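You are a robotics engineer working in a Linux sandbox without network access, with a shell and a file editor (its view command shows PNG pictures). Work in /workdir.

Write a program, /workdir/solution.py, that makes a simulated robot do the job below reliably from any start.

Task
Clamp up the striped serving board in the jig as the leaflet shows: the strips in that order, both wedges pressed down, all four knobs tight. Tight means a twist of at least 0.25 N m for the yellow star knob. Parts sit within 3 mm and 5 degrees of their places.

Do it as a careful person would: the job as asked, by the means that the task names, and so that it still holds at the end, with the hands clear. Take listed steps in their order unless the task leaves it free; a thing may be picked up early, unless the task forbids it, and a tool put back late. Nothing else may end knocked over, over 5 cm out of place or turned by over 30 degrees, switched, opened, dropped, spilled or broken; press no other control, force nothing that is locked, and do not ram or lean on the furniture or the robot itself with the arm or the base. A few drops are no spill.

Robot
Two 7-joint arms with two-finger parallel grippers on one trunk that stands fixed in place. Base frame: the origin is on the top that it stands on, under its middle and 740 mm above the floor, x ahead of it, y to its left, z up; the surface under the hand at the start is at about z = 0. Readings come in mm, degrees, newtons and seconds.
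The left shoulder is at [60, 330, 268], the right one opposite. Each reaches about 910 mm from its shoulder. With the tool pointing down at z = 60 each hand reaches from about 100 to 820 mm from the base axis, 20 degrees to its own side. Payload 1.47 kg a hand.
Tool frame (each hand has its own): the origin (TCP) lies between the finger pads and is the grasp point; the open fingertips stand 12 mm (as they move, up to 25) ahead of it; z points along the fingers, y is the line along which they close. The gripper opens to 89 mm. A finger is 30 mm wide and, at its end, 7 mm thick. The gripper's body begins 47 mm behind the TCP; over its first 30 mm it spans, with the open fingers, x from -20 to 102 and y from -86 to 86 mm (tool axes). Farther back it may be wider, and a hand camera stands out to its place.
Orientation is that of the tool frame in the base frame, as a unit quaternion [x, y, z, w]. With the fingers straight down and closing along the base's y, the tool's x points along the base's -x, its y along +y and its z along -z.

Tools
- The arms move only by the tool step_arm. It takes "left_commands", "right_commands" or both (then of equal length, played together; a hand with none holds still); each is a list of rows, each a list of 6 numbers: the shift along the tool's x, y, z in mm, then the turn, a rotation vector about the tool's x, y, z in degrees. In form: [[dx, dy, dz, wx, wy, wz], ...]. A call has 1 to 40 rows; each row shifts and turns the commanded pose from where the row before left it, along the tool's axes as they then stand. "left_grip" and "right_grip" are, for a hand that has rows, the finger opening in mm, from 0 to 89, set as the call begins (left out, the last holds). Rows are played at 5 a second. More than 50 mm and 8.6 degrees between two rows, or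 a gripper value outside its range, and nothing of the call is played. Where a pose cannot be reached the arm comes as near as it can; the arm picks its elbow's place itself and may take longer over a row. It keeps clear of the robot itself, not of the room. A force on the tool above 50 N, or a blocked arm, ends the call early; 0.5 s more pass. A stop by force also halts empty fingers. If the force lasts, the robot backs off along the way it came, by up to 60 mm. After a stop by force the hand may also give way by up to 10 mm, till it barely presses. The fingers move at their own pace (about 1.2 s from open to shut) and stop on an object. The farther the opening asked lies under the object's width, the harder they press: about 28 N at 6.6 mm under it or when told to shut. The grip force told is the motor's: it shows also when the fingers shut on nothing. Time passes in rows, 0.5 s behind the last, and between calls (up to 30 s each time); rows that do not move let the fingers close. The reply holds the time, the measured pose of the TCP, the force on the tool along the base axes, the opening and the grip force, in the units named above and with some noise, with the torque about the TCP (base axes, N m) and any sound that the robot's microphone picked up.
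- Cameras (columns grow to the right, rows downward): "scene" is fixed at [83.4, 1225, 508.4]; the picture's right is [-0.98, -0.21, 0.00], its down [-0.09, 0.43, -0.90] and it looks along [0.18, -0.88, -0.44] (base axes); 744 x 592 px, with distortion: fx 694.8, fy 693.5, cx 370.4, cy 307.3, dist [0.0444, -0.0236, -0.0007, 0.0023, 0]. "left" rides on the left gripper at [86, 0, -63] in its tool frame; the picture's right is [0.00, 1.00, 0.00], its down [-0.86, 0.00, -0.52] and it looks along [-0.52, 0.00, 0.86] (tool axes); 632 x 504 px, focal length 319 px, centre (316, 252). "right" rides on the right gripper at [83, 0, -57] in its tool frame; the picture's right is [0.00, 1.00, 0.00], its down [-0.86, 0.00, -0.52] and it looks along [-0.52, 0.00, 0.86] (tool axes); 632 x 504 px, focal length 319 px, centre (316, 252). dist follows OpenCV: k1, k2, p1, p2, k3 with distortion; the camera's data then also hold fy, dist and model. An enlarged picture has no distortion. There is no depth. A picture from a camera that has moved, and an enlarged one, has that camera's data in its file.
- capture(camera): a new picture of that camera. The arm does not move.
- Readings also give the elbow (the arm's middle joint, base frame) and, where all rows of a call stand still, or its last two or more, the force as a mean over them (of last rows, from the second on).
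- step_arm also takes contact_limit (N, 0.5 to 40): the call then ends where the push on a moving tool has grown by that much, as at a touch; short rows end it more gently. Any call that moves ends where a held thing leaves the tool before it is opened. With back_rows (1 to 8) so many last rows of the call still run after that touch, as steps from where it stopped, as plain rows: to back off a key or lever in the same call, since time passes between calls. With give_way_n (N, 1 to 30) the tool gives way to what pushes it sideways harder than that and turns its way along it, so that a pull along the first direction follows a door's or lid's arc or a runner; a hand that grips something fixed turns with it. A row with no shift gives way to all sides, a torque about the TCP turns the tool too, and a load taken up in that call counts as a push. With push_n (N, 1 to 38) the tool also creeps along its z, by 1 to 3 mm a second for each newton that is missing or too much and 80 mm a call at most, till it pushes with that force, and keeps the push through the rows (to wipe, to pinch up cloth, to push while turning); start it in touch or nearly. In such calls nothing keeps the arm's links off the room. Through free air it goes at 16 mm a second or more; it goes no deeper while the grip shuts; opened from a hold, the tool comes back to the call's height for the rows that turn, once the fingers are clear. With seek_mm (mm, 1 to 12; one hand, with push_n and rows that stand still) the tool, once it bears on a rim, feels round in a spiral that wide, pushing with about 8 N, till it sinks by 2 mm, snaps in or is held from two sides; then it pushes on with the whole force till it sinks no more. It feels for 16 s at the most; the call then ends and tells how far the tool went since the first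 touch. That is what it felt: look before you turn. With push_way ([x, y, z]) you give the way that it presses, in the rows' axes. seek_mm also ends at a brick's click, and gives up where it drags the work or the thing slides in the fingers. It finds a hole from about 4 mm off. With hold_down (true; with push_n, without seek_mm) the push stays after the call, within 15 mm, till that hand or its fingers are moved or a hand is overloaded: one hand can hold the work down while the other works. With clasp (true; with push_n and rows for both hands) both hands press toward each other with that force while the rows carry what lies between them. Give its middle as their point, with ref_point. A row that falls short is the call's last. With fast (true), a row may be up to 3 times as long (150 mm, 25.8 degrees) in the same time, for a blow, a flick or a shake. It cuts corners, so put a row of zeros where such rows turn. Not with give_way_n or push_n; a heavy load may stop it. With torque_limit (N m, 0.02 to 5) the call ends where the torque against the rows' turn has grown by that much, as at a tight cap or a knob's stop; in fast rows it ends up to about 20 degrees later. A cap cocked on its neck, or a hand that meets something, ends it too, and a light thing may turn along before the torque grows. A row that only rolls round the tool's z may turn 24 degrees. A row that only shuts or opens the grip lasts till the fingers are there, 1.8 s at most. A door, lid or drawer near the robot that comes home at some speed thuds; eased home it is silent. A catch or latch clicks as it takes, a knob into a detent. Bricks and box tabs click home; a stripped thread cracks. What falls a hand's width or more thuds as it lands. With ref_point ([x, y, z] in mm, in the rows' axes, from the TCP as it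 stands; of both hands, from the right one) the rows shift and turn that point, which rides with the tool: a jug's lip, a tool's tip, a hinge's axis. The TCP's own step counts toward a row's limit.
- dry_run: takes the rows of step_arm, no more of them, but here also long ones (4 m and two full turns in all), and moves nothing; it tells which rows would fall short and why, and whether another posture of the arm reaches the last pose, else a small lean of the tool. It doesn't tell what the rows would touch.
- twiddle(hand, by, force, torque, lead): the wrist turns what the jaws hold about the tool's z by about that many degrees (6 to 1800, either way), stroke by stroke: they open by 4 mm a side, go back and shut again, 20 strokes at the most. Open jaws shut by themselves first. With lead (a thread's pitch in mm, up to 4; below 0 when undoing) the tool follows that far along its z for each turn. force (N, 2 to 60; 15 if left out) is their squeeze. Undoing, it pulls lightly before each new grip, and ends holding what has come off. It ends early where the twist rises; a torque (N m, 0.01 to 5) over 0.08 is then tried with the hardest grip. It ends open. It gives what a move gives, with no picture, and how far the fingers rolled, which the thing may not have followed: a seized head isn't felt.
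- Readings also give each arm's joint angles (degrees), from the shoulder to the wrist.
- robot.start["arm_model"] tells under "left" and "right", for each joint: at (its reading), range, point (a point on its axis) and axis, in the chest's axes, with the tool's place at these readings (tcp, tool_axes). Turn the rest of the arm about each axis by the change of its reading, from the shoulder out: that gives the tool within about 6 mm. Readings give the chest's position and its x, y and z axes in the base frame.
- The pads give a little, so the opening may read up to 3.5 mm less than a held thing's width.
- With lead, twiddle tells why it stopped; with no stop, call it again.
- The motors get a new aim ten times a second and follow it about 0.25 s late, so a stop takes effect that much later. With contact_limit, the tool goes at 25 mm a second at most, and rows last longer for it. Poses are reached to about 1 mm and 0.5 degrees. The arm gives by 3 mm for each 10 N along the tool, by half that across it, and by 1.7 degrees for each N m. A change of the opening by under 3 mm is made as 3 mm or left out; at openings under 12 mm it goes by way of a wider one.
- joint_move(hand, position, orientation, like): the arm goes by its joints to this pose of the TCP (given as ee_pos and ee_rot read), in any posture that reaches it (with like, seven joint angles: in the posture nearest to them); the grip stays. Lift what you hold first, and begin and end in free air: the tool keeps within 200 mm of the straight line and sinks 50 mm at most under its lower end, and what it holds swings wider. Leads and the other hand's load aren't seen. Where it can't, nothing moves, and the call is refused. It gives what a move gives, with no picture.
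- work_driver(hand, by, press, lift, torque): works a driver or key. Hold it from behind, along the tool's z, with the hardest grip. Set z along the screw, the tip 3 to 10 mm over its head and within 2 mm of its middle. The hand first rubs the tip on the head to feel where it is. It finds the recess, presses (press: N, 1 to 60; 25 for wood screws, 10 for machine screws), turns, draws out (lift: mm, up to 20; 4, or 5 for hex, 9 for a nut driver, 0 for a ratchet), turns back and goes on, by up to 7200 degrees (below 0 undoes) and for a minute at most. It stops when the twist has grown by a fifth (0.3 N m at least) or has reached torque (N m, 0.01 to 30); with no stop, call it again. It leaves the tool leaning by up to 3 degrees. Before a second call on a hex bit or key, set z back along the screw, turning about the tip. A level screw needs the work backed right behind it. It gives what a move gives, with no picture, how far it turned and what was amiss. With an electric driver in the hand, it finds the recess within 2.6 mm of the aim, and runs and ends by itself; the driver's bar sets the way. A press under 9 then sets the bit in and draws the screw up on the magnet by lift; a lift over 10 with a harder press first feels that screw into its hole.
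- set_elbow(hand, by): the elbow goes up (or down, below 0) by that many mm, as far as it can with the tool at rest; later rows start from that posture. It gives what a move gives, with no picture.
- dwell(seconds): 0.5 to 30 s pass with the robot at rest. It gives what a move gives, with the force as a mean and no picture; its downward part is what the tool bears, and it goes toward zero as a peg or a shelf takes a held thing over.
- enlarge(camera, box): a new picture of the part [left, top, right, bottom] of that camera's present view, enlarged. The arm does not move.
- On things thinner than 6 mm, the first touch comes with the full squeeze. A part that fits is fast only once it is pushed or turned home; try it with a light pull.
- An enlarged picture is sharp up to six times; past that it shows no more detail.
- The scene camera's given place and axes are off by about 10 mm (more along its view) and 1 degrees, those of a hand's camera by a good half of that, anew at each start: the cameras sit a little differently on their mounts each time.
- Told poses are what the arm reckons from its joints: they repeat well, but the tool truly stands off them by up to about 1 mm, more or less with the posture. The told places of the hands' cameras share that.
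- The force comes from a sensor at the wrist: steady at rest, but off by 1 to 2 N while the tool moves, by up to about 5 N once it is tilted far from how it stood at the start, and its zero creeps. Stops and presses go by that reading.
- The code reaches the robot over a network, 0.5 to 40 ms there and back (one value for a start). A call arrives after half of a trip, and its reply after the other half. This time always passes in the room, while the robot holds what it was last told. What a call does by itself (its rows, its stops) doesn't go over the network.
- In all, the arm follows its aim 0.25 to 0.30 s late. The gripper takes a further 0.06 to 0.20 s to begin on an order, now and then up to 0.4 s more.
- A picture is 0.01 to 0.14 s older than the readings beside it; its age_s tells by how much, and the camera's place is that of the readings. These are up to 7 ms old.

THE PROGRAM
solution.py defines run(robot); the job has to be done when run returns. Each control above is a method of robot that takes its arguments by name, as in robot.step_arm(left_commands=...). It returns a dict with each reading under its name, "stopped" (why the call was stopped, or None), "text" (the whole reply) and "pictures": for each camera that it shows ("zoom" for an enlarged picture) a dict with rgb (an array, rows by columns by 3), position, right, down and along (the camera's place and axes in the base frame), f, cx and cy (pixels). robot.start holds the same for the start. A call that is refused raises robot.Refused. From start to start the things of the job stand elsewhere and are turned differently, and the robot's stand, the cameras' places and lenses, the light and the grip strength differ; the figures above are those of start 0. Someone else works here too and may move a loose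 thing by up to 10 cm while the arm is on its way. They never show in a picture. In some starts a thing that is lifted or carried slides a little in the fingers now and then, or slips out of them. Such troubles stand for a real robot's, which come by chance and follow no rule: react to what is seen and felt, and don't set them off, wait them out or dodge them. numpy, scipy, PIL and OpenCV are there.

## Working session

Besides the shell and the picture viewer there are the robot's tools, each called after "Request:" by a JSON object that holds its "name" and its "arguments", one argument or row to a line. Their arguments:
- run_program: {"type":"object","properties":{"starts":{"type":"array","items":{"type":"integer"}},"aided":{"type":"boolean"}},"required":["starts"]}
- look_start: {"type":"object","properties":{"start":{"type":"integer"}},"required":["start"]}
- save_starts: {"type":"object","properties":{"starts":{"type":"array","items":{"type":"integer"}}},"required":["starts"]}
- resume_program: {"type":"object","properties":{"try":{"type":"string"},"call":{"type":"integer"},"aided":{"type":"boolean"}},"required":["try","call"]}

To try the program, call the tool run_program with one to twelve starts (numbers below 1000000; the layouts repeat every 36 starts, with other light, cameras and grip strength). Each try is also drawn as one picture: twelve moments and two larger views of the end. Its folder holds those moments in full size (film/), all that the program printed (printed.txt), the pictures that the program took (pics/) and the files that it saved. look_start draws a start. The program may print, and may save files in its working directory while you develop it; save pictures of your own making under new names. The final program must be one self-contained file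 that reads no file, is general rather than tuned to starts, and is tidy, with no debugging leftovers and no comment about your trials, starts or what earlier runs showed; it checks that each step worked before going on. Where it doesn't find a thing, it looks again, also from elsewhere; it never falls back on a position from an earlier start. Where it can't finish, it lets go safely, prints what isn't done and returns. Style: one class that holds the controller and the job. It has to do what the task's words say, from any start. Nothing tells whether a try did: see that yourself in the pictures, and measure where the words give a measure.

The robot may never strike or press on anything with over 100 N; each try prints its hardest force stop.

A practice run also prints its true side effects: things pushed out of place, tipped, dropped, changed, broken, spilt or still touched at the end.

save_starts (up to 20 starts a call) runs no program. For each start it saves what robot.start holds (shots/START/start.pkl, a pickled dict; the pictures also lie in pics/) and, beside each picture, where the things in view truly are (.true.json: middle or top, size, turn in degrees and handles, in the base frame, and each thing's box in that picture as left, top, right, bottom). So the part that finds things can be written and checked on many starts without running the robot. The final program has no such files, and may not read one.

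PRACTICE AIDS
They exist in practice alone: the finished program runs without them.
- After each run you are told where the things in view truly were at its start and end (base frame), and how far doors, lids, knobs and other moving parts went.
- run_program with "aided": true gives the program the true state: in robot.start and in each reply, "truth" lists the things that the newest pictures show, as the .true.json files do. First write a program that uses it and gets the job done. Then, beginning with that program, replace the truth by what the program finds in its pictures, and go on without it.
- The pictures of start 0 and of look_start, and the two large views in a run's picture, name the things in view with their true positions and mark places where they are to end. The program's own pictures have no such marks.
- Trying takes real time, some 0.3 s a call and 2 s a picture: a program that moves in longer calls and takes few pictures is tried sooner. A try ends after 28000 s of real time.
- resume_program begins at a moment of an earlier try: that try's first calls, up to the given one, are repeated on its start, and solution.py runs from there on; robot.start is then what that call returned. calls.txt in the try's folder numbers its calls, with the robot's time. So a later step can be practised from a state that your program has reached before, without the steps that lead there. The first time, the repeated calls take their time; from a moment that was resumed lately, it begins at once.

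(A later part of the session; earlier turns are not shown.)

```bash
cd /workdir; sed -n 1,440p src/g_job.py
```

```text
# ---------------------------------------------------------------- the controller and the job

# Where to try next, in the jig's frame, when a part catches on its way in.
ALONG_RAILS = [(x, 0) for x in (3, -3, 6, -6, 9, -9)]
ROUND_GUIDE = [(0, -2), (0, 2), (1.5, 0), (-1.5, 0), (0, -4), (0, 4), (3, 0), (-3, 0), (0, -6), (0, 6)]
ROUND_STUD = np.vstack([ring(2.5, (90, 270, 30, 210, 150, 330), 0),
                        ring(5.0, (90, 270, 45, 225, 135, 315, 0, 180), 0)])[:, :2]


class BoardClamper:
    """Works with one hand at a time, while the other one waits at its side."""

    def __init__(self, robot):
        self.robot, self.state = robot, dict(robot.start)
        chest = pose(np.transpose(self.state["chest axes"]), self.state["chest position"])
        self.arms, self.mounts = {}, {}
        for hand in HANDS:
            model, picture = self.state["arm_model"][hand], self.state["pictures"][hand]
            self.arms[hand] = Record(
                at=np.array(model["at"]), range=np.array(model["range"]),
                point=moved(chest, model["point"]), axis=np.array(model["axis"]) @ chest[:3, :3].T,
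                tool=chest @ pose(np.transpose(model["tool_axes"]), model["tcp"]))
            axes = np.transpose([picture["right"], picture["down"], picture["along"]])
            self.mounts[hand] = inv(self.tool(hand)) @ pose(axes, picture["position"])
        self.room = [block((560, 1200), (-1200, 1200), (0, 290))]
        self.hand, self.loads, self.aim, self.setbacks = HANDS[0], {}, shift(), []
        self.jig, self.loose, self.placed, self.knobs = None, [], [], {}

    # ------------------------------------------------------------ readings and plain moves

    @property
    def load(self):
        return self.loads.get(self.hand)

    def tool(self, hand=None):
        hand = hand or self.hand
        return pose(Rotation.from_quat(self.state[hand + "_ee_rot"]).as_matrix(),
                    self.state[hand + "_ee_pos"])

    def reading(self, name):
        return np.array(self.state[f"{self.hand}_{name}"])

    def call(self, control, **arguments):
        """Runs a control and returns why it stopped, if it did."""
        try:
            reply = getattr(self.robot, control)(**arguments)
        except self.robot.Refused:
            return "refused"
        self.state.update(reply)
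        if self.load and ("left the tool" in (reply.get("stopped") or "")
                          or self.reading("opening") < self.load.width - 4):
            del self.loads[self.hand]
            raise RuntimeError("the part slipped out of the fingers")
        return reply.get("stopped") or ""

    def play(self, rows, **options):
        """Plays the rows; false if something stopped them."""
        return not any(self.call("step_arm", **{self.hand + "_commands": rows[first:first + 40]},
                                 **options) for first in range(0, len(rows), 40))

    def grip(self, opening):
        self.play([STILL], **{self.hand + "_grip": float(min(opening, 89))})

    def move(self, *frames, step=40, **options):
        return self.play(rows_along([self.tool(), *frames], step, 8) + [STILL], **options)

    def reach(self, *frames, exact=True):
        """Moves through free air to the last of the frames; where it can't, it backs off."""
        start = frames[-2] if len(frames) > 1 else self.tool()
        for _ in range(3):
            free = self.move(*frames)
            frames = frames[-1:]
            distance, angle = apart(self.tool(), frames[0])
            if not free or max(distance, 2 * angle) < (1.5 if exact else 6) or distance > 40:
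                break
        if not free or distance > 6 or angle > 3:
            if apart(self.tool(), start)[0] < 150:
                self.move(start)
            raise RuntimeError("the arm fell short" if free else "the arm met something")

    def rise(self, height):
        self.reach(raised(self.tool(), height), exact=False)

    def feel(self, target, force, slow):
        """Moves toward the target till it touches, slowly at the end; the distance left."""
        way = self.tool()[:3, 3] - target[:3, 3]
        if norm(way) < slow + 5 or self.move(shift(*way * slow / norm(way)) @ target,
                                             step=5, contact_limit=force):
            self.move(target, step=2, contact_limit=force)
        return (self.tool()[:3, 3] - target[:3, 3]) @ way / norm(way)

    # ------------------------------------------------------------ moving about the room

    def surroundings(self, hand, margin=0):
        """The room and the rest of the robot, as they stand while this hand works."""
        other = other_hand(hand)
        tool, joints = self.tool(other), self.state[other + "_joint angles"]
        if other == self.hand:
            tool = self.parking(other)
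            joints = inverse(self.arms[other], tool)[0]
        return (self.room + stand_boxes([arm.point[0] for arm in self.arms.values()], margin)
                + arm_boxes(self.arms[other], joints, margin)
                + grown(carried(tool, hand_boxes(self.state[other + "_opening"])), margin))

    def covers(self, but=None, hand=None, margin=0):
        """Everything above the table that a hand can meet or that can hide a part from it."""
        boxes = self.surroundings(hand or self.hand, margin)
        if self.jig is not None:
            boxes += carried(self.jig, JIG)
        for part in self.loose + self.placed:
            if part is not but:
                boxes += carried(part.frame, part.kind.boxes)
        for holder, load in self.loads.items():
            if holder != self.hand and load is not but:
                boxes += carried(self.tool(holder) @ load.held, load.kind.boxes)
        return boxes

    def obstacles(self, but=None, hand=None, ground=0, margin=SELF_MARGIN):
        """The covers and the table; a higher ground allows for things that lie there unseen."""
        table = block((-1200, 1200), (-1200, 1200), (-500, ground))
        return self.covers(but, hand, margin) + [table]

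    def body(self):
        """The hand with its load, in the tool's frame."""
        load = carried(self.load.held, self.load.kind.boxes) if self.load else []
        return hand_boxes(self.reading("opening")) + load

    def route(self, goal):
        """The lowest pair of poses over the hand and the goal with a clear way of the joints between."""
        arm, body = self.arms[self.hand], self.body()
        obstacles = self.obstacles(ground=30, margin=SELF_MARGIN / 2)
        ends = product(lifts(arm, self.tool(), self.reading("joint angles"), body, obstacles),
                       lifts(arm, goal, inverse(arm, goal)[0][0], body, obstacles))
        ends = sorted(ends, key=lambda pair: pair[0].height + pair[1].height)
        for margin in (20, 8):
            for first, last in ends:
                if min(first.room, last.room) > margin:
                    postures = sweep(first.joints, last.joints)
                    if (clearance(forward(arm, postures)[0], body, obstacles).min() > margin
                            and clearance(link_spots(arm, postures)[:, 4:], [cube(36)], obstacles).min() > 0):
                        return first, last
        return None

    def travel(self, goal, detour=True):
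        """Goes up, across by the joints, and down; by way of the open middle if need be."""
        self.aim = goal
        distance, angle = apart(self.tool(), goal)
        if norm((goal - self.tool())[:2, 3]) > 10 or angle > 10:
            ends = self.route(goal)
            if not ends and not detour:
                raise RuntimeError("there is no way there")
            if not ends:
                side = np.sign(self.arms[self.hand].point[0][1])
                self.travel(shift(350, 80 * side, 330) @ downward(180), False)
                return self.travel(goal, False)
            if ends[0].height:
                self.reach(ends[0].frame, exact=False)
            self.swing(ends[1])
        if max(apart(self.tool(), goal)) > 1.5:
            self.reach(goal)

    def swing(self, end):
        """Goes by the joints in short hops, which keep to the way that was checked."""
        arm, joints = self.arms[self.hand], self.reading("joint angles")
        hops = np.linspace(joints, end.joints, int(abs(end.joints - joints)[:6].max() / 50) + 2)
        for first, last in zip(hops, hops[1:]):
            frames = forward(arm, sweep(first, last))[0]
            goal = end.frame if np.array_equal(last, hops[-1]) else frames[-1]
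            stopped = self.call("joint_move", hand=self.hand, position=goal[:3, 3].tolist(),
                                orientation=Rotation.from_matrix(goal[:3, :3]).as_quat().tolist(),
                                like=last.tolist())
            if stopped == "refused":
                way = [*frames[4:-1:4], goal]
                rows = rows_along([self.tool(), *way], 200, 45)
                if "fall short" in self.robot.dry_run(**{self.hand + "_commands": rows})["text"]:
                    raise RuntimeError("the robot is in its own way")
                self.reach(*way, exact=False)
            elif stopped:
                raise RuntimeError("the arm met something")

    def parking(self, hand):
        """Out to the side and a little back, where the shoulder's bulge is out of the way."""
        x, y, _ = self.arms[hand].point[0]
        return shift(x, y, 500) @ turn(z=115 * np.sign(y)) @ shift(370) @ downward()

    def use(self, hand):
        if hand != self.hand:
            self.travel(self.parking(self.hand))
            self.hand = hand

    def pose_costs(self, hand, frames, body, margin):
        """What it costs a hand to go to each of the frames; infinite if it can't be there."""
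        obstacles = self.obstacles(hand=hand, ground=min(margin, 25), margin=max(24 - margin, 10))
        costs = np.where(clearance(frames, body, obstacles) > margin, 0.0, np.inf)
        free = np.isfinite(costs)
        if free.any():
            costs[free] += reach_costs(self.arms[hand], frames[free], obstacles)
        return costs + self.blame(hand, frames) + [
            np.dot(apart(self.tool(hand), frame), (1 / 500, 1 / 150)) for frame in frames]

    def blame(self, hand, frames):
        """Costs for those of the frames at or under which this hand has had trouble before."""
        costs = np.zeros(len(frames))
        for failed, aim in self.setbacks:
            alike = (frames[:, :3, :3] * aim[:3, :3]).sum((1, 2)) > 2.9
            costs += 2 * alike * (failed == hand) * (norm((frames - aim)[:, :2, 3], axis=1) < 20)
        return costs

    def go_to_any(self, frames, opening, height):
        """Takes an empty hand to this height over the handiest of the frames, and returns that."""
        for hand, limit in ((self.hand, 5), (other_hand(self.hand), 9), (self.hand, 12)):
            costs = self.pose_costs(hand, raised(np.array(frames), height), hand_boxes(opening), 3)
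            if costs.min() < limit:
                self.use(hand)
                self.grip(opening)
                self.travel(raised(frames[costs.argmin()], height))
                return frames[costs.argmin()]
        raise RuntimeError("neither hand gets there")

    # ------------------------------------------------------------ looking

    def look(self):
        self.call("capture", camera=self.hand)
        picture = self.state["pictures"][self.hand]
        view = make_view(picture, self.tool(), self.mounts[self.hand], self.reading("opening"))
        view.hand = self.hand
        return view

    def share_shown(self, hand, tool, points, planes):
        """The share of the points that the open hand's camera would show from this pose."""
        picture = self.robot.start["pictures"][hand]
        camera = tool @ self.mounts[hand]
        local = moved(inv(camera), points)
        field = 0.92 * np.array([picture["cx"], picture["cy"]]) / picture["f"]
        body = self.body() if self.load else hand_boxes(89)
        fingers = box_planes(carried(tool, body[:7] + body[11:]))
        return np.mean((abs(local[:, :2]) < field * local[:, 2:]).all(1)
                       & ~hidden(camera[:3, 3], points, np.vstack([fingers, planes])))

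    def look_at(self, points, distance, but=None, unlike=(), stay=False):
        """A view of the points, from another side than the views given as unlike.

        The other hand takes it if it sees much better, unless this one is to stay at work.
        """
        middle, options, loaded = points.mean(0), [], bool(self.load)
        for hand, toll in ((self.hand, 0), (other_hand(self.hand), 3)):
            if toll and (stay or loaded or any(cost < toll + 2 for cost, _, _ in options)):
                break
            frames, costs = outlooks(self.mounts[hand], middle, distance * np.array([1, 1.25, 1.6]))
            costs += self.pose_costs(hand, frames, self.body() if loaded else hand_boxes(89), 25)
            for view in unlike:
                sides = [eye / norm(eye, axis=-1, keepdims=True) for eye in (
                    (frames @ self.mounts[hand])[:, :3, 3] - middle, view.camera[:3, 3] - middle)]
                costs += 5 * np.maximum(1 - norm(sides[0] - sides[1], axis=1) / 0.6, 0)
            planes = box_planes(self.covers(but, hand))
            options += [(toll + costs[k] + 8 - 8 * self.share_shown(hand, frames[k], points, planes),
                         hand, frames[k]) for k in np.argsort(costs)[:40] if np.isfinite(costs[k])]
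        for _, hand, frame in sorted(options, key=lambda option: option[0])[:4]:
            try:
                self.use(hand)
                if not loaded and self.reading("opening") < 85:
                    self.grip(89)
                self.travel(frame)
                return self.look()
            except RuntimeError as trouble:
                if loaded and not self.load:
                    raise
                print(f"Looking from elsewhere: {trouble}.")
        raise RuntimeError("there is nowhere to look from")

    def look_over(self, x, y, distance, **options):
        steps = np.array([-0.3, 0, 0.3]) * distance
        return self.look_at(grid(x + steps, y + steps, 65.0).reshape(-1, 3), distance, **options)

    def find_jig(self):
        """Looks over the table till the jig shows, and returns the views taken."""
        views = []
        for y in (100, -150, 400, -400):
            views.append(self.look_over(380, y * (1 if self.hand == "left" else -1), 440))
            self.jig = outline_jig(views, (400, 0), (400, 700), 5)
            if self.jig is not None:
                return views
        raise RuntimeError("the jig isn't to be seen")

    def calibrate(self, views):
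        """Finds how this hand's camera sits, from the jig's screws in views that differ widely."""
        screws, hand = moved(self.jig, SCREWS + (0, 0, 2)), self.hand
        frames = np.concatenate([outlooks(self.mounts[hand], screws.mean(0) + (0, aside, 0),
                                          (240, 320, 420))[0] for aside in (-130, 0, 130)])
        planes = box_planes(self.covers())
        frames = np.array([frame for frame, cost in zip(frames, self.pose_costs(
            hand, frames, hand_boxes(89), 40)) if cost < 4
            and self.share_shown(hand, frame, screws, planes) > 0.8])
        for _ in range(5):
            novelty = [min(np.dot(apart(view.tool, frame), (1, 2)) for view in views)
                       for frame in frames]
            self.travel(frames[np.argmax(novelty)])
            views.append(self.look())
        for slack in (18, 8, 4):
            jig, self.mounts[hand], agreed = fit_screws(views, self.jig, self.mounts[hand], slack)
            self.jig = jig @ turn(z=0 if guides_side(views, jig) > 0 else 180)
        if agreed < 12:
            raise RuntimeError("too few of the jig's screws were found")

    def track_jig(self, *views, guess=None):
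        """Follows the jig, which is loose, by its screws; false if the views don't settle it."""
        jig, covers = self.jig if guess is None else guess, self.covers()
        covers = covers + carried(self.tool(), self.body()[11:]) if guess is None else []
        for slack in (6,) if guess is None else (14, 5):
            jig, _, agreed = fit_screws(views, jig, None, slack, covers)
        distance, angle = apart(self.jig, jig)
        if agreed < (2 if distance < 3 and angle < 1 else 4):
            return False
        for part in self.placed:
            part.frame = jig @ inv(self.jig) @ part.frame
        self.jig = jig
        return True

    def refind_jig(self):
        """Looks at the whole jig from farther and farther off till its place is settled."""
        views = []
        for distance in (280, 360, 440):
            screws = moved(self.jig, SCREWS + (0, 0, 2))
            views.append(self.look_at(screws, distance, unlike=views, stay=True))
            if self.track_jig(views[-1]):
                return
            jig = outline_jig(views, self.jig[:2, 3], (340, 340), 4)
            if jig is not None and self.track_jig(
                    *views, guess=jig @ turn(z=180 * (apart(jig, self.jig)[1] > 90))):
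                return
        raise RuntimeError("the jig's screws aren't to be seen")

    def hover(self, frame):
        """Takes the hand to a pose in the jig's frame and sees that the jig is where it was."""
        self.travel(self.jig @ frame)
        if not self.track_jig(self.look()):
            self.refind_jig()
            self.travel(self.jig @ frame)

    def notice(self, view):
        """Brings the list of loose parts up to date with a view."""
        for part in list(self.loose):
            covers = self.covers(part)
            if silhouette(part.kind, part.frame, view, box_planes(own_hand(view) + covers))[2] > 0.6:
                fit = fit_part(part.kind, part.frame, [view], covers, 9)
                distance = apart(view.camera, fit.frame)[0]
                if fit.agreement < 0.5:
                    self.forget(part)
                elif fit.score > 0.7 and distance < part.distance:
                    part.frame, part.distance = fit.frame, distance
        for group in FAMILIES:
            while any([self.recognise(view, group, outline)
                       for outline in blobs(view, group, self.covers())]):
                pass

    def forget(self, part):
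        self.loose = [other for other in self.loose if other is not part]

    def recognise(self, view, group, outline):
        """Lists the part that makes an outline, if there is one."""
        x, y, _ = onto(view, outline, 10).mean(0)
        if not (-100 < x < 750 and abs(y - self.jig[1, 3]) < 680):
            return False
        covers = self.covers()
        part = best_fit([(kind, frame) for kind in KINDS if kind.colour in group
                         for frame in guesses(kind, view, outline)], [view], covers)
        solid = covers[len(self.room):]
        if part.score < 0.68 or clearance(part.frame, part.kind.boxes, solid)[0] < -6:
            return False
        part.distance = apart(view.camera, part.frame)[0]
        self.loose.append(part)
        return True

    def surplus(self, kind):
        return sum(part.kind is kind for part in self.loose + self.placed) - kind.count

    def missing(self, kinds):
        return [kind for kind in kinds if self.surplus(kind) < 0]

    def heap_choices(self, kind, view, spot, reach):
        """Guesses for a fallen part, told apart from the listed things of its colour."""
        alike = [box for part in self.loose + self.placed if family(part.kind) == family(kind)
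                 for box in carried(part.frame, part.kind.boxes)]
        frames = heap_guesses(kind, view, spot, reach, self.surroundings(view.hand) + alike)
        return [(kind, frame) for frame in frames]

    def scan(self, x, y, kinds):
        """Looks round a spot for parts on the table, then for these kinds on top of things."""
        view = self.look_over(x, y, 330)
        self.notice(view)
        for kind in kinds:
            if self.missing([kind]):
                for _, frame in self.heap_choices(kind, view, (x, y), 200)[:1]:
                    self.inspect(Record(kind=kind, frame=frame))

    def search(self, kinds):
        """Looks round the table till all parts of these kinds are listed."""
        for part in list(self.loose):
            if (self.surplus(part.kind) > 0 and part.distance > 0
                    and family(part.kind) in map(family, self.missing(kinds))):
                self.inspect(part)
        for x, ys in ((130, (200, -200, 0, 450, -450)), (400, (400, -400, 0))):
            for y in ys:
                if self.missing(kinds):
                    self.scan(x, self.jig[1, 3] + y, kinds)

    def survey(self):
        for self.hand in HANDS:
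            self.rise(max(380 - self.tool()[2, 3], 1))
        for self.hand in HANDS[::-1]:
            self.travel(self.parking(self.hand))
        views = self.find_jig()
        self.room = find_leaflet(views[-1], self.jig) + carried(shift(y=self.jig[1, 3]), BEYOND)
        for hand in sorted(HANDS, key=lambda hand: hand != self.hand):
            self.use(hand)
            side = 1 if hand == "left" else -1
            own = [self.look_over(330, self.jig[1, 3] + side * 330, 440, stay=True)]
            own += [view for view in views if view.hand == hand]
            self.calibrate(own)
            for view in own:
                self.notice(view)
        self.search(KINDS)

    def inspect(self, part):
        """Looks closely at a loose part, from two sides unless it is plain how it lies."""
        points = moved(part.frame, np.vstack([corners(box) for box in part.kind.boxes]))
        if not any(lies_as(part.kind, part.frame, rest) for rest in part.kind.rests):
            points[:, 2] = np.maximum(points[:, 2], BOARD + 2)
        kinds, views = [kind for kind in KINDS if family(kind) == family(part.kind)], []
        while len(views) < 2:
            views.append(self.look_at(points, 140 + part.kind.size.max() / 2, part, views, bool(views)))
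            outline = project(views[-1], moved(part.frame, part.kind.points))
            fit = best_fit([(part.kind, part.frame)] + [
                (kind, frame) for kind in kinds for frame in guesses(kind, views[-1], outline)],
                views, self.covers(part))
            plain = fit.score > 0.8 and any(lies_as(fit.kind, fit.frame, rest) for rest in fit.kind.rests)
            if plain and fit.kind.long:
                break
```

```bash
cd /workdir; sed -n 441,900p src/g_job.py
```

```text
        self.forget(part)
        if not plain:
            choices = [choice for kind in self.missing(kinds)
                       for choice in self.heap_choices(kind, views[0], part.frame[:2, 3], 70)]
            aslant = best_fit(choices + [(fit.kind, fit.frame)], views, self.covers(), ASLANT)
            fit = aslant if aslant.score > fit.score + 0.08 else fit
        if fit.score > 0.6:
            fit.distance = 0
            self.loose.append(fit)
        self.notice(views[-1])

    def check(self, kind, goal, slack):
        """Sees that a part of this kind is at its place in the jig, and lists it."""
        points = moved(self.jig @ goal, np.vstack([corners(box) for box in kind.boxes]))
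        points[:, 2] = max(points[:, 2].max(), BOARD) + 2
        views = []
        while len(views) < 3:
            views.append(self.look_at(points, 260, unlike=views))
            if not self.track_jig(views[-1]):
                self.refind_jig()
            fit = fit_part(kind, self.jig @ goal, views[-1:], self.covers(), 6)
            miss = abs(untwist(inv(self.jig @ goal) @ fit.frame))
            if fit.agreement > 0.6 and (miss < (4, slack, 3, 3, 3, slack)).all():
                self.placed.append(Record(kind=kind, frame=self.jig @ goal))
                return
        raise RuntimeError(f"the {kind.name} isn't in its place")

    # ------------------------------------------------------------ planning a part's way

    def pick_costs(self, hand, part, frame):
        costs = part.kind.grasps.cost + self.blame(hand, frame @ part.kind.grasps.frame)
        return grasp_costs(self.arms[hand], part.kind, frame, self.obstacles(part, hand), costs, 7)

    def place_costs(self, hand, part, goal, costs):
        """For each of the kind's twins, the costs of its grasps with the part set into the jig."""
        kind, obstacles = part.kind, self.obstacles(part, hand)
        if kind is KNOB:
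            angle = self.stroke_range(hand, goal[:2, 3])[1]
            upright = (kind.grasps.frame[:, 2, 2] < -0.999) & (angle >= 108)
            costs = np.where(upright, costs + (288 - angle) / 100, np.inf)
        if kind is OAK:
            ahead = -inv(kind.grasps.frame)[:, 0, 3]
            costs = costs + abs(ahead - 45) / 45
        return np.array([grasp_costs(self.arms[hand], kind, frame, obstacles,
                                     costs + self.blame(hand, frame @ kind.grasps.frame), 5)
                         for frame in self.jig @ goal @ np.array(kind.twins)])

    def direct_plan(self, part, frame, goal):
        """The best way for one hand to take a part that lies at frame to its goal."""
        plans = []
        for hand in HANDS:
            costs = self.place_costs(hand, part, goal, self.pick_costs(hand, part, frame))
            twin, grasp = np.unravel_index(costs.argmin(), costs.shape)
            plans.append(Record(part=part, hand=hand, grasp=grasp, twin=part.kind.twins[twin],
                                cost=costs.min() + 0.6 * (hand != self.hand)))
        return min(plans, key=lambda plan: plan.cost)

    def free_spots(self, part, rest):
        """Frames on the table where a part could lie with room round it, handy ones first."""
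        places = product(range(160, 521, 30), self.jig[1, 3] + np.arange(-540, 541, 30))
        turns = np.array([turn(z=yaw) @ rest for yaw in range(0, 360, 30)])
        frames = np.concatenate([shift(x, y) @ turns for x, y in places])
        room = clearance(frames, part.kind.boxes, self.covers(part, margin=SELF_MARGIN))
        costs = norm(frames[:, :2, 3] - (330, self.jig[1, 3] / 2), axis=1) / 8 - np.minimum(room, 45)
        spots = []
        for k in np.argsort(costs):
            if room[k] > 20 and all(np.dot(apart(frames[k], spot), (1, 1.5)) > 100 for spot in spots):
                spots.append(frames[k])
                if len(spots) == 20:
                    break
        return spots

    def relay_plan(self, part, goal, rest):
        """The best way to lay a part down elsewhere in this rest, with an eye to its goal."""
        best = Record(cost=np.inf)
        picks = {hand: self.pick_costs(hand, part, part.frame) for hand in HANDS}
        obstacles = {hand: self.obstacles(part, hand) for hand in HANDS}
        for spot in self.free_spots(part, rest):
            ways = [(grasp_costs(self.arms[hand], part.kind, spot @ twin, obstacles[hand], picks[hand], 7),
                     hand, twin) for hand, twin in product(HANDS, part.kind.twins)]
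            costs, hand, twin = min(ways, key=lambda way: way[0].min())
            if costs.min() < best.cost - 4:
                cost = costs.min() + min(self.direct_plan(part, spot, goal).cost, 20) + 3
                if cost < best.cost:
                    best = Record(part=part, hand=hand, grasp=costs.argmin(), spot=spot @ twin, cost=cost)
            if best.cost < 9:
                break
        return best

    def aside_plan(self, part):
        """The best way just to take a part up; a bar by its end, which leaves room for a hand-over."""
        toll = 4 * (abs(part.kind.grasps.frame[:, 0, 3]) < 55) * part.kind.long
        costs = np.array([self.pick_costs(hand, part, part.frame) + toll for hand in HANDS])
        hand, grasp = np.unravel_index(costs.argmin(), costs.shape)
        return Record(part=part, hand=HANDS[hand], grasp=grasp, cost=costs.min() + 30)

    def plan(self, kind, goal):
        """What to do next to get a part of this kind to its goal; one on top of things goes first."""
        parts = [part for part in self.loose if part.kind is kind]
        parts = [part for part in parts
                 if not any(lies_as(kind, part.frame, rest) for rest in kind.rests)] or parts
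        if not parts:
            raise RuntimeError(f"no {kind.name} is to be seen")
        plans = [self.direct_plan(part, part.frame, goal) for part in parts]
        best = min(plans, key=lambda plan: plan.cost - (plan.part.distance == 0))
        unsure = [plan for plan in plans if plan.part.distance > 0]
        if best.cost < 7 or unsure:
            return best if best.cost < 7 else min(unsure, key=lambda plan: plan.cost)
        neighbours = [other for other in self.loose if other.kind in PARTS and any(
            clearance(part.frame, kind.boxes, carried(other.frame, other.kind.boxes))[0] < 25
            for part in parts)]
        ways = [(self.relay_plan(part, goal, rest) for part in parts)
                for rest in kind.rests[:1 if kind.long else None]]
        for way in ways + [map(self.aside_plan, neighbours)]:
            best = min([best, *way], key=lambda plan: plan.cost)
            if np.isfinite(best.cost):
                return best
        raise RuntimeError(f"no {kind.name} can be taken")

    # ------------------------------------------------------------ handling parts

    def take(self, part, number):
        """Shuts the fingers on a part with one of its kind's grasps, after a last look."""
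        kind = part.kind
        grasp, width = kind.grasps.frame[number], kind.grasps.width[number]
        room = clearance(withdrawn(part.frame @ grasp, 8), hand_boxes(width + 7),
                         self.obstacles(part, margin=0))[0]
        self.grip(width + 7 + 2 * np.clip(room - 3, 0, 5))
        self.travel(withdrawn(part.frame @ grasp, 55))
        fit = fit_part(kind, part.frame, [self.look()], self.covers(part), 6, (4, 4, 0.3, 0.2, 0.2, 4))
        part.distance = np.inf
        if fit.agreement < 0.6:
            raise RuntimeError(f"the {kind.name} isn't where it was seen")
        part.frame = fit.frame
        self.reach(withdrawn(part.frame @ grasp, 40))
        if self.feel(part.frame @ grasp, 6, 25) > 3:
            raise RuntimeError("the fingers met something")
        self.grip(width - 8)
        if abs(self.reading("opening") - width) > 2.5:
            raise RuntimeError(f"the fingers didn't shut on the {kind.name}")
        offset = untwist(inv(self.tool()) @ part.frame @ grasp) * (1, 0, 1, 0, 1, 0)
        self.forget(part)
        self.loads[self.hand] = Record(kind=kind, width=width, held=twist(offset) @ inv(grasp))

    def release(self, spare, height=60):
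        """Opens the fingers by this much and takes them away from the load."""
        self.grip(self.loads.pop(self.hand).width + spare)
        self.reach(withdrawn(self.tool(), height), exact=False)

    def put_down(self, spot):
        target, kind = spot @ inv(self.load.held), self.load.kind
        self.travel(raised(target, 55))
        if self.feel(raised(target, -5), 5, 25) > 15:
            raise RuntimeError("something lies in the way")
        self.loose.append(Record(kind=kind, frame=spot, distance=np.inf))
        self.release(12)

    def put_aside(self):
        """Lays the load on a free spot, its usual way up if the grasp allows that."""
        load = self.load
        for rest in load.kind.rests:
            spots = np.reshape([spot @ twin for spot in self.free_spots(load, rest)
                                for twin in load.kind.twins], (-1, 4, 4))
            tools = raised(spots @ inv(load.held), 8)
            costs = (self.pose_costs(self.hand, tools, hand_boxes(load.width + 12), 3)
                     + np.where(tools[:, 2, 2] < -0.55, 1 + tools[:, 2, 2], np.inf))
            if np.isfinite(costs).any():
                return self.put_down(spots[costs.argmin()])
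        raise RuntimeError(f"there is nowhere to put the {load.kind.name}")

    def hand_over(self):
        """Passes a bar that lay on its side to the other hand, which grips its other two faces."""
        giver, taker, load, kind = self.hand, other_hand(self.hand), self.load, self.load.kind
        lean = turn(x=-45 * np.sign(self.arms[giver].point[0][1]))
        tools = np.array([shift(380, 0, 250) @ turn(z=yaw) @ lean @ downward(camera)
                          @ shift(*-load.held[:3, 3]) for yaw in (0, -25, 25) for camera in (0, 180)])
        usual = kind.rests[0] @ np.array(kind.twins)[:, None] @ kind.grasps.frame
        grasps = np.where(usual[..., 2, 2].min(0) < -0.95, kind.grasps.cost, np.inf)
        obstacles, body = self.obstacles(hand=taker), grown(hand_boxes(load.width + 20), 30)
        costs = np.array([
            grasp_costs(self.arms[taker], kind, tool @ load.held, obstacles + carried(tool, body),
                        grasps + cost + self.blame(taker, tool @ load.held @ kind.grasps.frame), 17)
            for tool, cost in zip(tools, self.pose_costs(giver, tools, self.body(), 20))])
        if np.isinf(costs.min()):
            raise RuntimeError(f"the {kind.name} can't be handed over")
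        meeting, grasp = np.unravel_index(costs.argmin(), costs.shape)
        self.travel(tools[meeting])
        load.frame, self.hand = self.tool() @ load.held, taker
        self.take(load, grasp)
        self.hand = giver
        self.release(20)
        self.use(taker)

    def fetch(self, kind, goal):
        """Brings a part over its goal in the jig; returns the goal turned as the part is held."""
        for _ in range(16):
            if not any(part.kind is kind for part in self.loose):
                self.search([kind])
            plan = self.plan(kind, goal)
            part = plan.part
            if np.isfinite(plan.cost):
                self.use(plan.hand)
            if part.distance > 0:
                self.inspect(part)
                continue
            self.take(part, plan.grasp)
            self.rise(55)
            if hasattr(plan, "twin"):
                self.hover(raised(goal @ plan.twin @ inv(self.load.held), 70))
                return goal @ plan.twin
            if hasattr(plan, "spot"):
                self.put_down(plan.spot)
                continue
            if part.kind.long and abs(self.load.held[1, 2]) > 0.7:
                self.hand_over()
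            self.put_aside()
        raise RuntimeError(f"the {kind.name} couldn't be brought to the jig")

    def insert(self, goal, depth, offsets):
        """Lowers the load to its goal; where it catches within that depth, tries beside it."""
        height = depth + 12
        for x, y in [(0, 0), *offsets]:
            target = self.jig @ shift(x, y) @ goal @ inv(self.load.held)
            self.reach(raised(target, height))
            height = self.feel(raised(target, -4), 5, depth + 8) - 4
            if height < 7:
                return
            self.rise(5)
            height = max(height + 5, depth)
        raise RuntimeError(f"the {self.load.kind.name} doesn't go in")

    def recover(self):
        """Gets the hands clear and empty after something went wrong, and looks for lost parts."""
        if not self.load:
            self.grip(self.reading("opening") + 8)
        self.move(withdrawn(self.tool(), np.clip(150 - self.tool()[2, 3], 30, 150)))
        x, y = self.tool()[:2, 3]
        for hand in sorted(self.loads, key=lambda hand: hand != self.hand):
            self.use(hand)
            self.put_aside()
        if self.jig is not None:
            self.scan(x, y, PARTS)
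            self.search(PARTS)

    # ------------------------------------------------------------ the steps of the job

    def lay_strip(self, number):
        """Sets a strip down with room for a finger, then pushes it against the others."""
        kind = STRIPS[number]
        width = kind.size[1]
        back = FENCE - sum(strip.size[1] for strip in STRIPS[:number + 1])
        goal = shift(0, back + width / 2, FLOOR + kind.size[2] / 2)
        spot = shift(y=-18) @ goal
        strip = next((part for part in self.loose if part.kind is kind and any(
            np.less(apart(self.jig @ goal, part.frame @ twin), (21, 4)).all() for twin in kind.twins)), None)
        if not strip:
            self.insert(self.fetch(kind, spot), 12, ALONG_RAILS)
            self.release(5)
        tips, thickness = (BOARD - 6.5, 7.2) if number == len(STRIPS) - 1 else (FLOOR + 4, 13.3)
        behind = self.jig @ shift(0, back - 22 - thickness, tips + fingertip(0))
        self.forget(strip)
        behind = self.go_to_any([behind @ downward(yaw) for yaw in (0, 180)], 0, 55)
        if self.feel(behind, 5, 30) > 3:
            raise RuntimeError("there is no room behind the strip")
        toward = self.jig[:3, 1]
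        self.feel(shift(*26 * toward) @ behind, 7, 30)
        self.reach(shift(*-5 * toward) @ self.tool())
        self.rise(60)
        self.check(kind, goal, 2.5)

    def lay_pressure_bar(self):
        back = FENCE - sum(strip.size[1] for strip in STRIPS)
        goal = shift(0, back - 10, FLOOR + 12)
        self.insert(self.fetch(PRESSURE_BAR, shift(y=-6) @ goal), 12, ALONG_RAILS)
        self.reach(raised(self.tool(), 2))
        self.feel(shift(*10 * self.jig[:3, 1]) @ self.tool(), 8, 12)
        self.release(12)
        self.check(PRESSURE_BAR, goal, 2.5)

    def set_wedge(self, x):
        goal = shift(x, -78.5, 58)
        self.insert(self.fetch(WEDGE, shift(0, -1, 4) @ goal), 30, ROUND_GUIDE)
        self.release(10)
        self.check(WEDGE, raised(goal, 1), 5)

    def press_wedge(self, x):
        top = self.jig @ shift(x, -78.5, 88 + fingertip(0))
        top = self.go_to_any([top @ downward(yaw) for yaw in range(0, 360, 90)], 0, 25)
        self.feel(raised(top, -4), 6, 30)
        self.play([STILL] * 8, push_n=36)
        height = self.tool()[2, 3] - top[2, 3]
        self.play([[0, 0, -7, 0, 0, 0]] * 5)
        if height > 2:
            raise RuntimeError("the wedge doesn't go down")

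    def lay_oak_bar(self, x):
        goal = shift(x, 0, BOARD + 9) @ turn(z=90)
        self.insert(self.fetch(OAK, goal), 28, ROUND_STUD)
        self.release(12)
        self.check(OAK, goal, 3)

    def stroke_range(self, hand, stud):
        """The first tool pose and the angle of the longest stroke that a hand has at a stud."""
        arm = self.arms[hand]
        frames = np.array([shift(*stud) @ downward(yaw) for yaw in range(0, 360, 18)])
        tools = raised(self.jig @ frames, BOARD + 48)
        joints, costs = inverse(arm, tools)
        room = clearance(tools, hand_boxes(54), self.surroundings(hand, SELF_MARGIN))
        free = (costs < 4) & (abs(joints[:, 6]) < 160) & (room > 8)
        order = np.argsort(joints[:, 6] * (arm.axis[6] @ arm.tool[:3, 2]))
        best = max((run[free[run]] for run in np.split(order, np.flatnonzero(~free[order]))), key=len)
        return (frames[best[0]], 36 * ((len(best) - 1) // 2)) if len(best) else (None, 0)

    def roll(self, angle, **options):
        count = max(int(np.ceil(abs(angle) / 24)), 1)
        return self.play([[0, 0, 0, 0, 0, float(angle / count)]] * count, **options)

    def start_knob(self, stud):
        """Seats a knob on a stud and turns it till a light pull shows that the thread holds."""
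        self.fetch(KNOB, shift(*stud, STUD_TOP + 11))
        for x, y in [(0, 0), *ROUND_STUD]:
            first, angle = self.stroke_range(self.hand, stud)
            middle = self.load.held[:3, 3]
            seat = shift(x, y, STUD_TOP + 11) @ first @ shift(*-middle)
            self.travel(raised(self.jig @ seat, 12))
            self.feel(raised(self.jig @ seat, -5), 4, 17)
            self.roll(angle, push_n=5, ref_point=middle.tolist())
            if not self.play([[0, 0, -1, 0, 0, 0]] * 8, contact_limit=4):
                break
            self.hover(raised(inv(self.jig) @ self.tool(), 60))
        else:
            raise RuntimeError("the knob's thread doesn't catch")
        self.grip(self.loads.pop(self.hand).width + 10)
        self.knobs[stud] = Record(hand=self.hand, turned=angle, offset=np.zeros(3))
        self.placed.append(Record(kind=KNOB, frame=self.jig @ shift(*stud, STUD_TOP + 7)))

    def round_knob(self, stud, share):
        """Sets the open fingers round a knob, this share into the stroke; returns the stroke's angle."""
        knob = self.knobs[stud]
        first, angle = self.stroke_range(knob.hand, stud)
        middle = max(STUD_TOP + 10 - PITCH * knob.turned / 360, BOARD + 29)
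        frame = shift(*knob.offset) @ raised(first, middle + fingertip(35.5)) @ turn(z=share * angle)
        if self.hand == knob.hand and norm((self.tool() - self.jig @ frame)[:3, 3]) < 8:
            rolled = (untwist(inv(self.jig @ first) @ self.tool())[5] + 30) % 360 - 30
            self.roll(share * angle - rolled)
            self.reach(self.jig @ frame)
        else:
            self.use(knob.hand)
            self.hover(raised(frame, 70))
            self.grip(46)
            self.reach(raised(self.jig @ frame, 28))
            if self.feel(self.jig @ frame, 6, 28) > 3:
                raise RuntimeError("the fingers met something")
        return angle

    def run_down(self, stud, limit=None):
        """Turns a knob down its stud, by so many degrees in all or till it meets the bar."""
        knob = self.knobs[stud]
        for _ in range(24):
            if limit and knob.turned >= limit:
                return self.rise(50)
            angle = self.round_knob(stud, 0)
            angle = min(angle, limit - knob.turned) if limit else angle
            self.grip(26)
            if abs(self.reading("opening") - 36) > 2.5:
                raise RuntimeError("the fingers didn't shut on the knob")
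            start = inv(self.jig) @ self.tool()
            knob.offset += start[:3, 1] * (start[:2, 1] @ (start[:2, 3] - stud - knob.offset[:2]))
            free = self.roll(angle, push_n=3, torque_limit=0.15)
            knob.turned += angle if free else untwist(inv(self.jig @ start) @ self.tool())[5] % 360
            self.grip(46)
            if not free and knob.turned > 1500:
                return self.rise(50)
        raise RuntimeError("the knob doesn't come down")

    def tighten(self, stud):
        for _ in range(6):
            angle = self.round_knob(stud, 0.5)
            if "torque asked" in self.call("twiddle", hand=self.hand, by=min(angle / 2, 108), force=40,
                                           torque=0.4, lead=PITCH):
                return self.rise(50)
        raise RuntimeError("the knob doesn't get tight")

    def attempt(self, name, step, *arguments):
        """Does a step, and tidies up and tries again where it goes wrong; false if it stays undone."""
        for setbacks in range(7):
            try:
                if setbacks:
                    self.recover()
                step(*arguments)
                return True
            except RuntimeError as trouble:
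                print(f"{name}: {trouble}.")
                self.setbacks.append((self.hand, self.aim))
        return False

    def finish(self):
        """Lets go of whatever is held, on top of what lies under it if need be, and stands back."""
        for self.hand in sorted(HANDS, key=lambda hand: hand != self.hand):
            if self.load:
                self.feel(raised(self.tool(), -self.tool()[2, 3]), 4, 120)
                self.release(12)
            self.travel(self.parking(self.hand))

    def steps(self):
        return ([("Finding the jig and the parts", self.survey)]
                + [(f"Laying strip {k + 1}", self.lay_strip, k) for k in range(len(STRIPS))]
                + [("Laying the pressure bar", self.lay_pressure_bar)]
                + [("Setting a wedge", self.set_wedge, x) for x in GUIDES]
                + [("Pressing a wedge", self.press_wedge, x) for x in GUIDES]
                + [("Laying an oak bar", self.lay_oak_bar, x) for x in (-96, 96)]
                + [step for x in (-96, 96) for step in (
                    ("Starting a knob", self.start_knob, (x, -108)),
                    ("Running a knob down", self.run_down, (x, -108), 1400),
                    ("Starting a knob", self.start_knob, (x, 108)),
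                    ("Running a knob down", self.run_down, (x, 108)),
                    ("Running a knob down", self.run_down, (x, -108)))]
                + [("Pressing a wedge again", self.press_wedge, x) for x in GUIDES]
                + [("Tightening a knob", self.tighten, stud) for stud in STUDS])

    def work(self):
        steps = self.steps()
        while steps and self.attempt(*steps[0]):
            steps.pop(0)
        if steps:
            print("Not done:", "; ".join(step[0].lower() for step in steps))
        self.attempt("Standing back", self.finish)


def run(robot):
    BoardClamper(robot).work()
```

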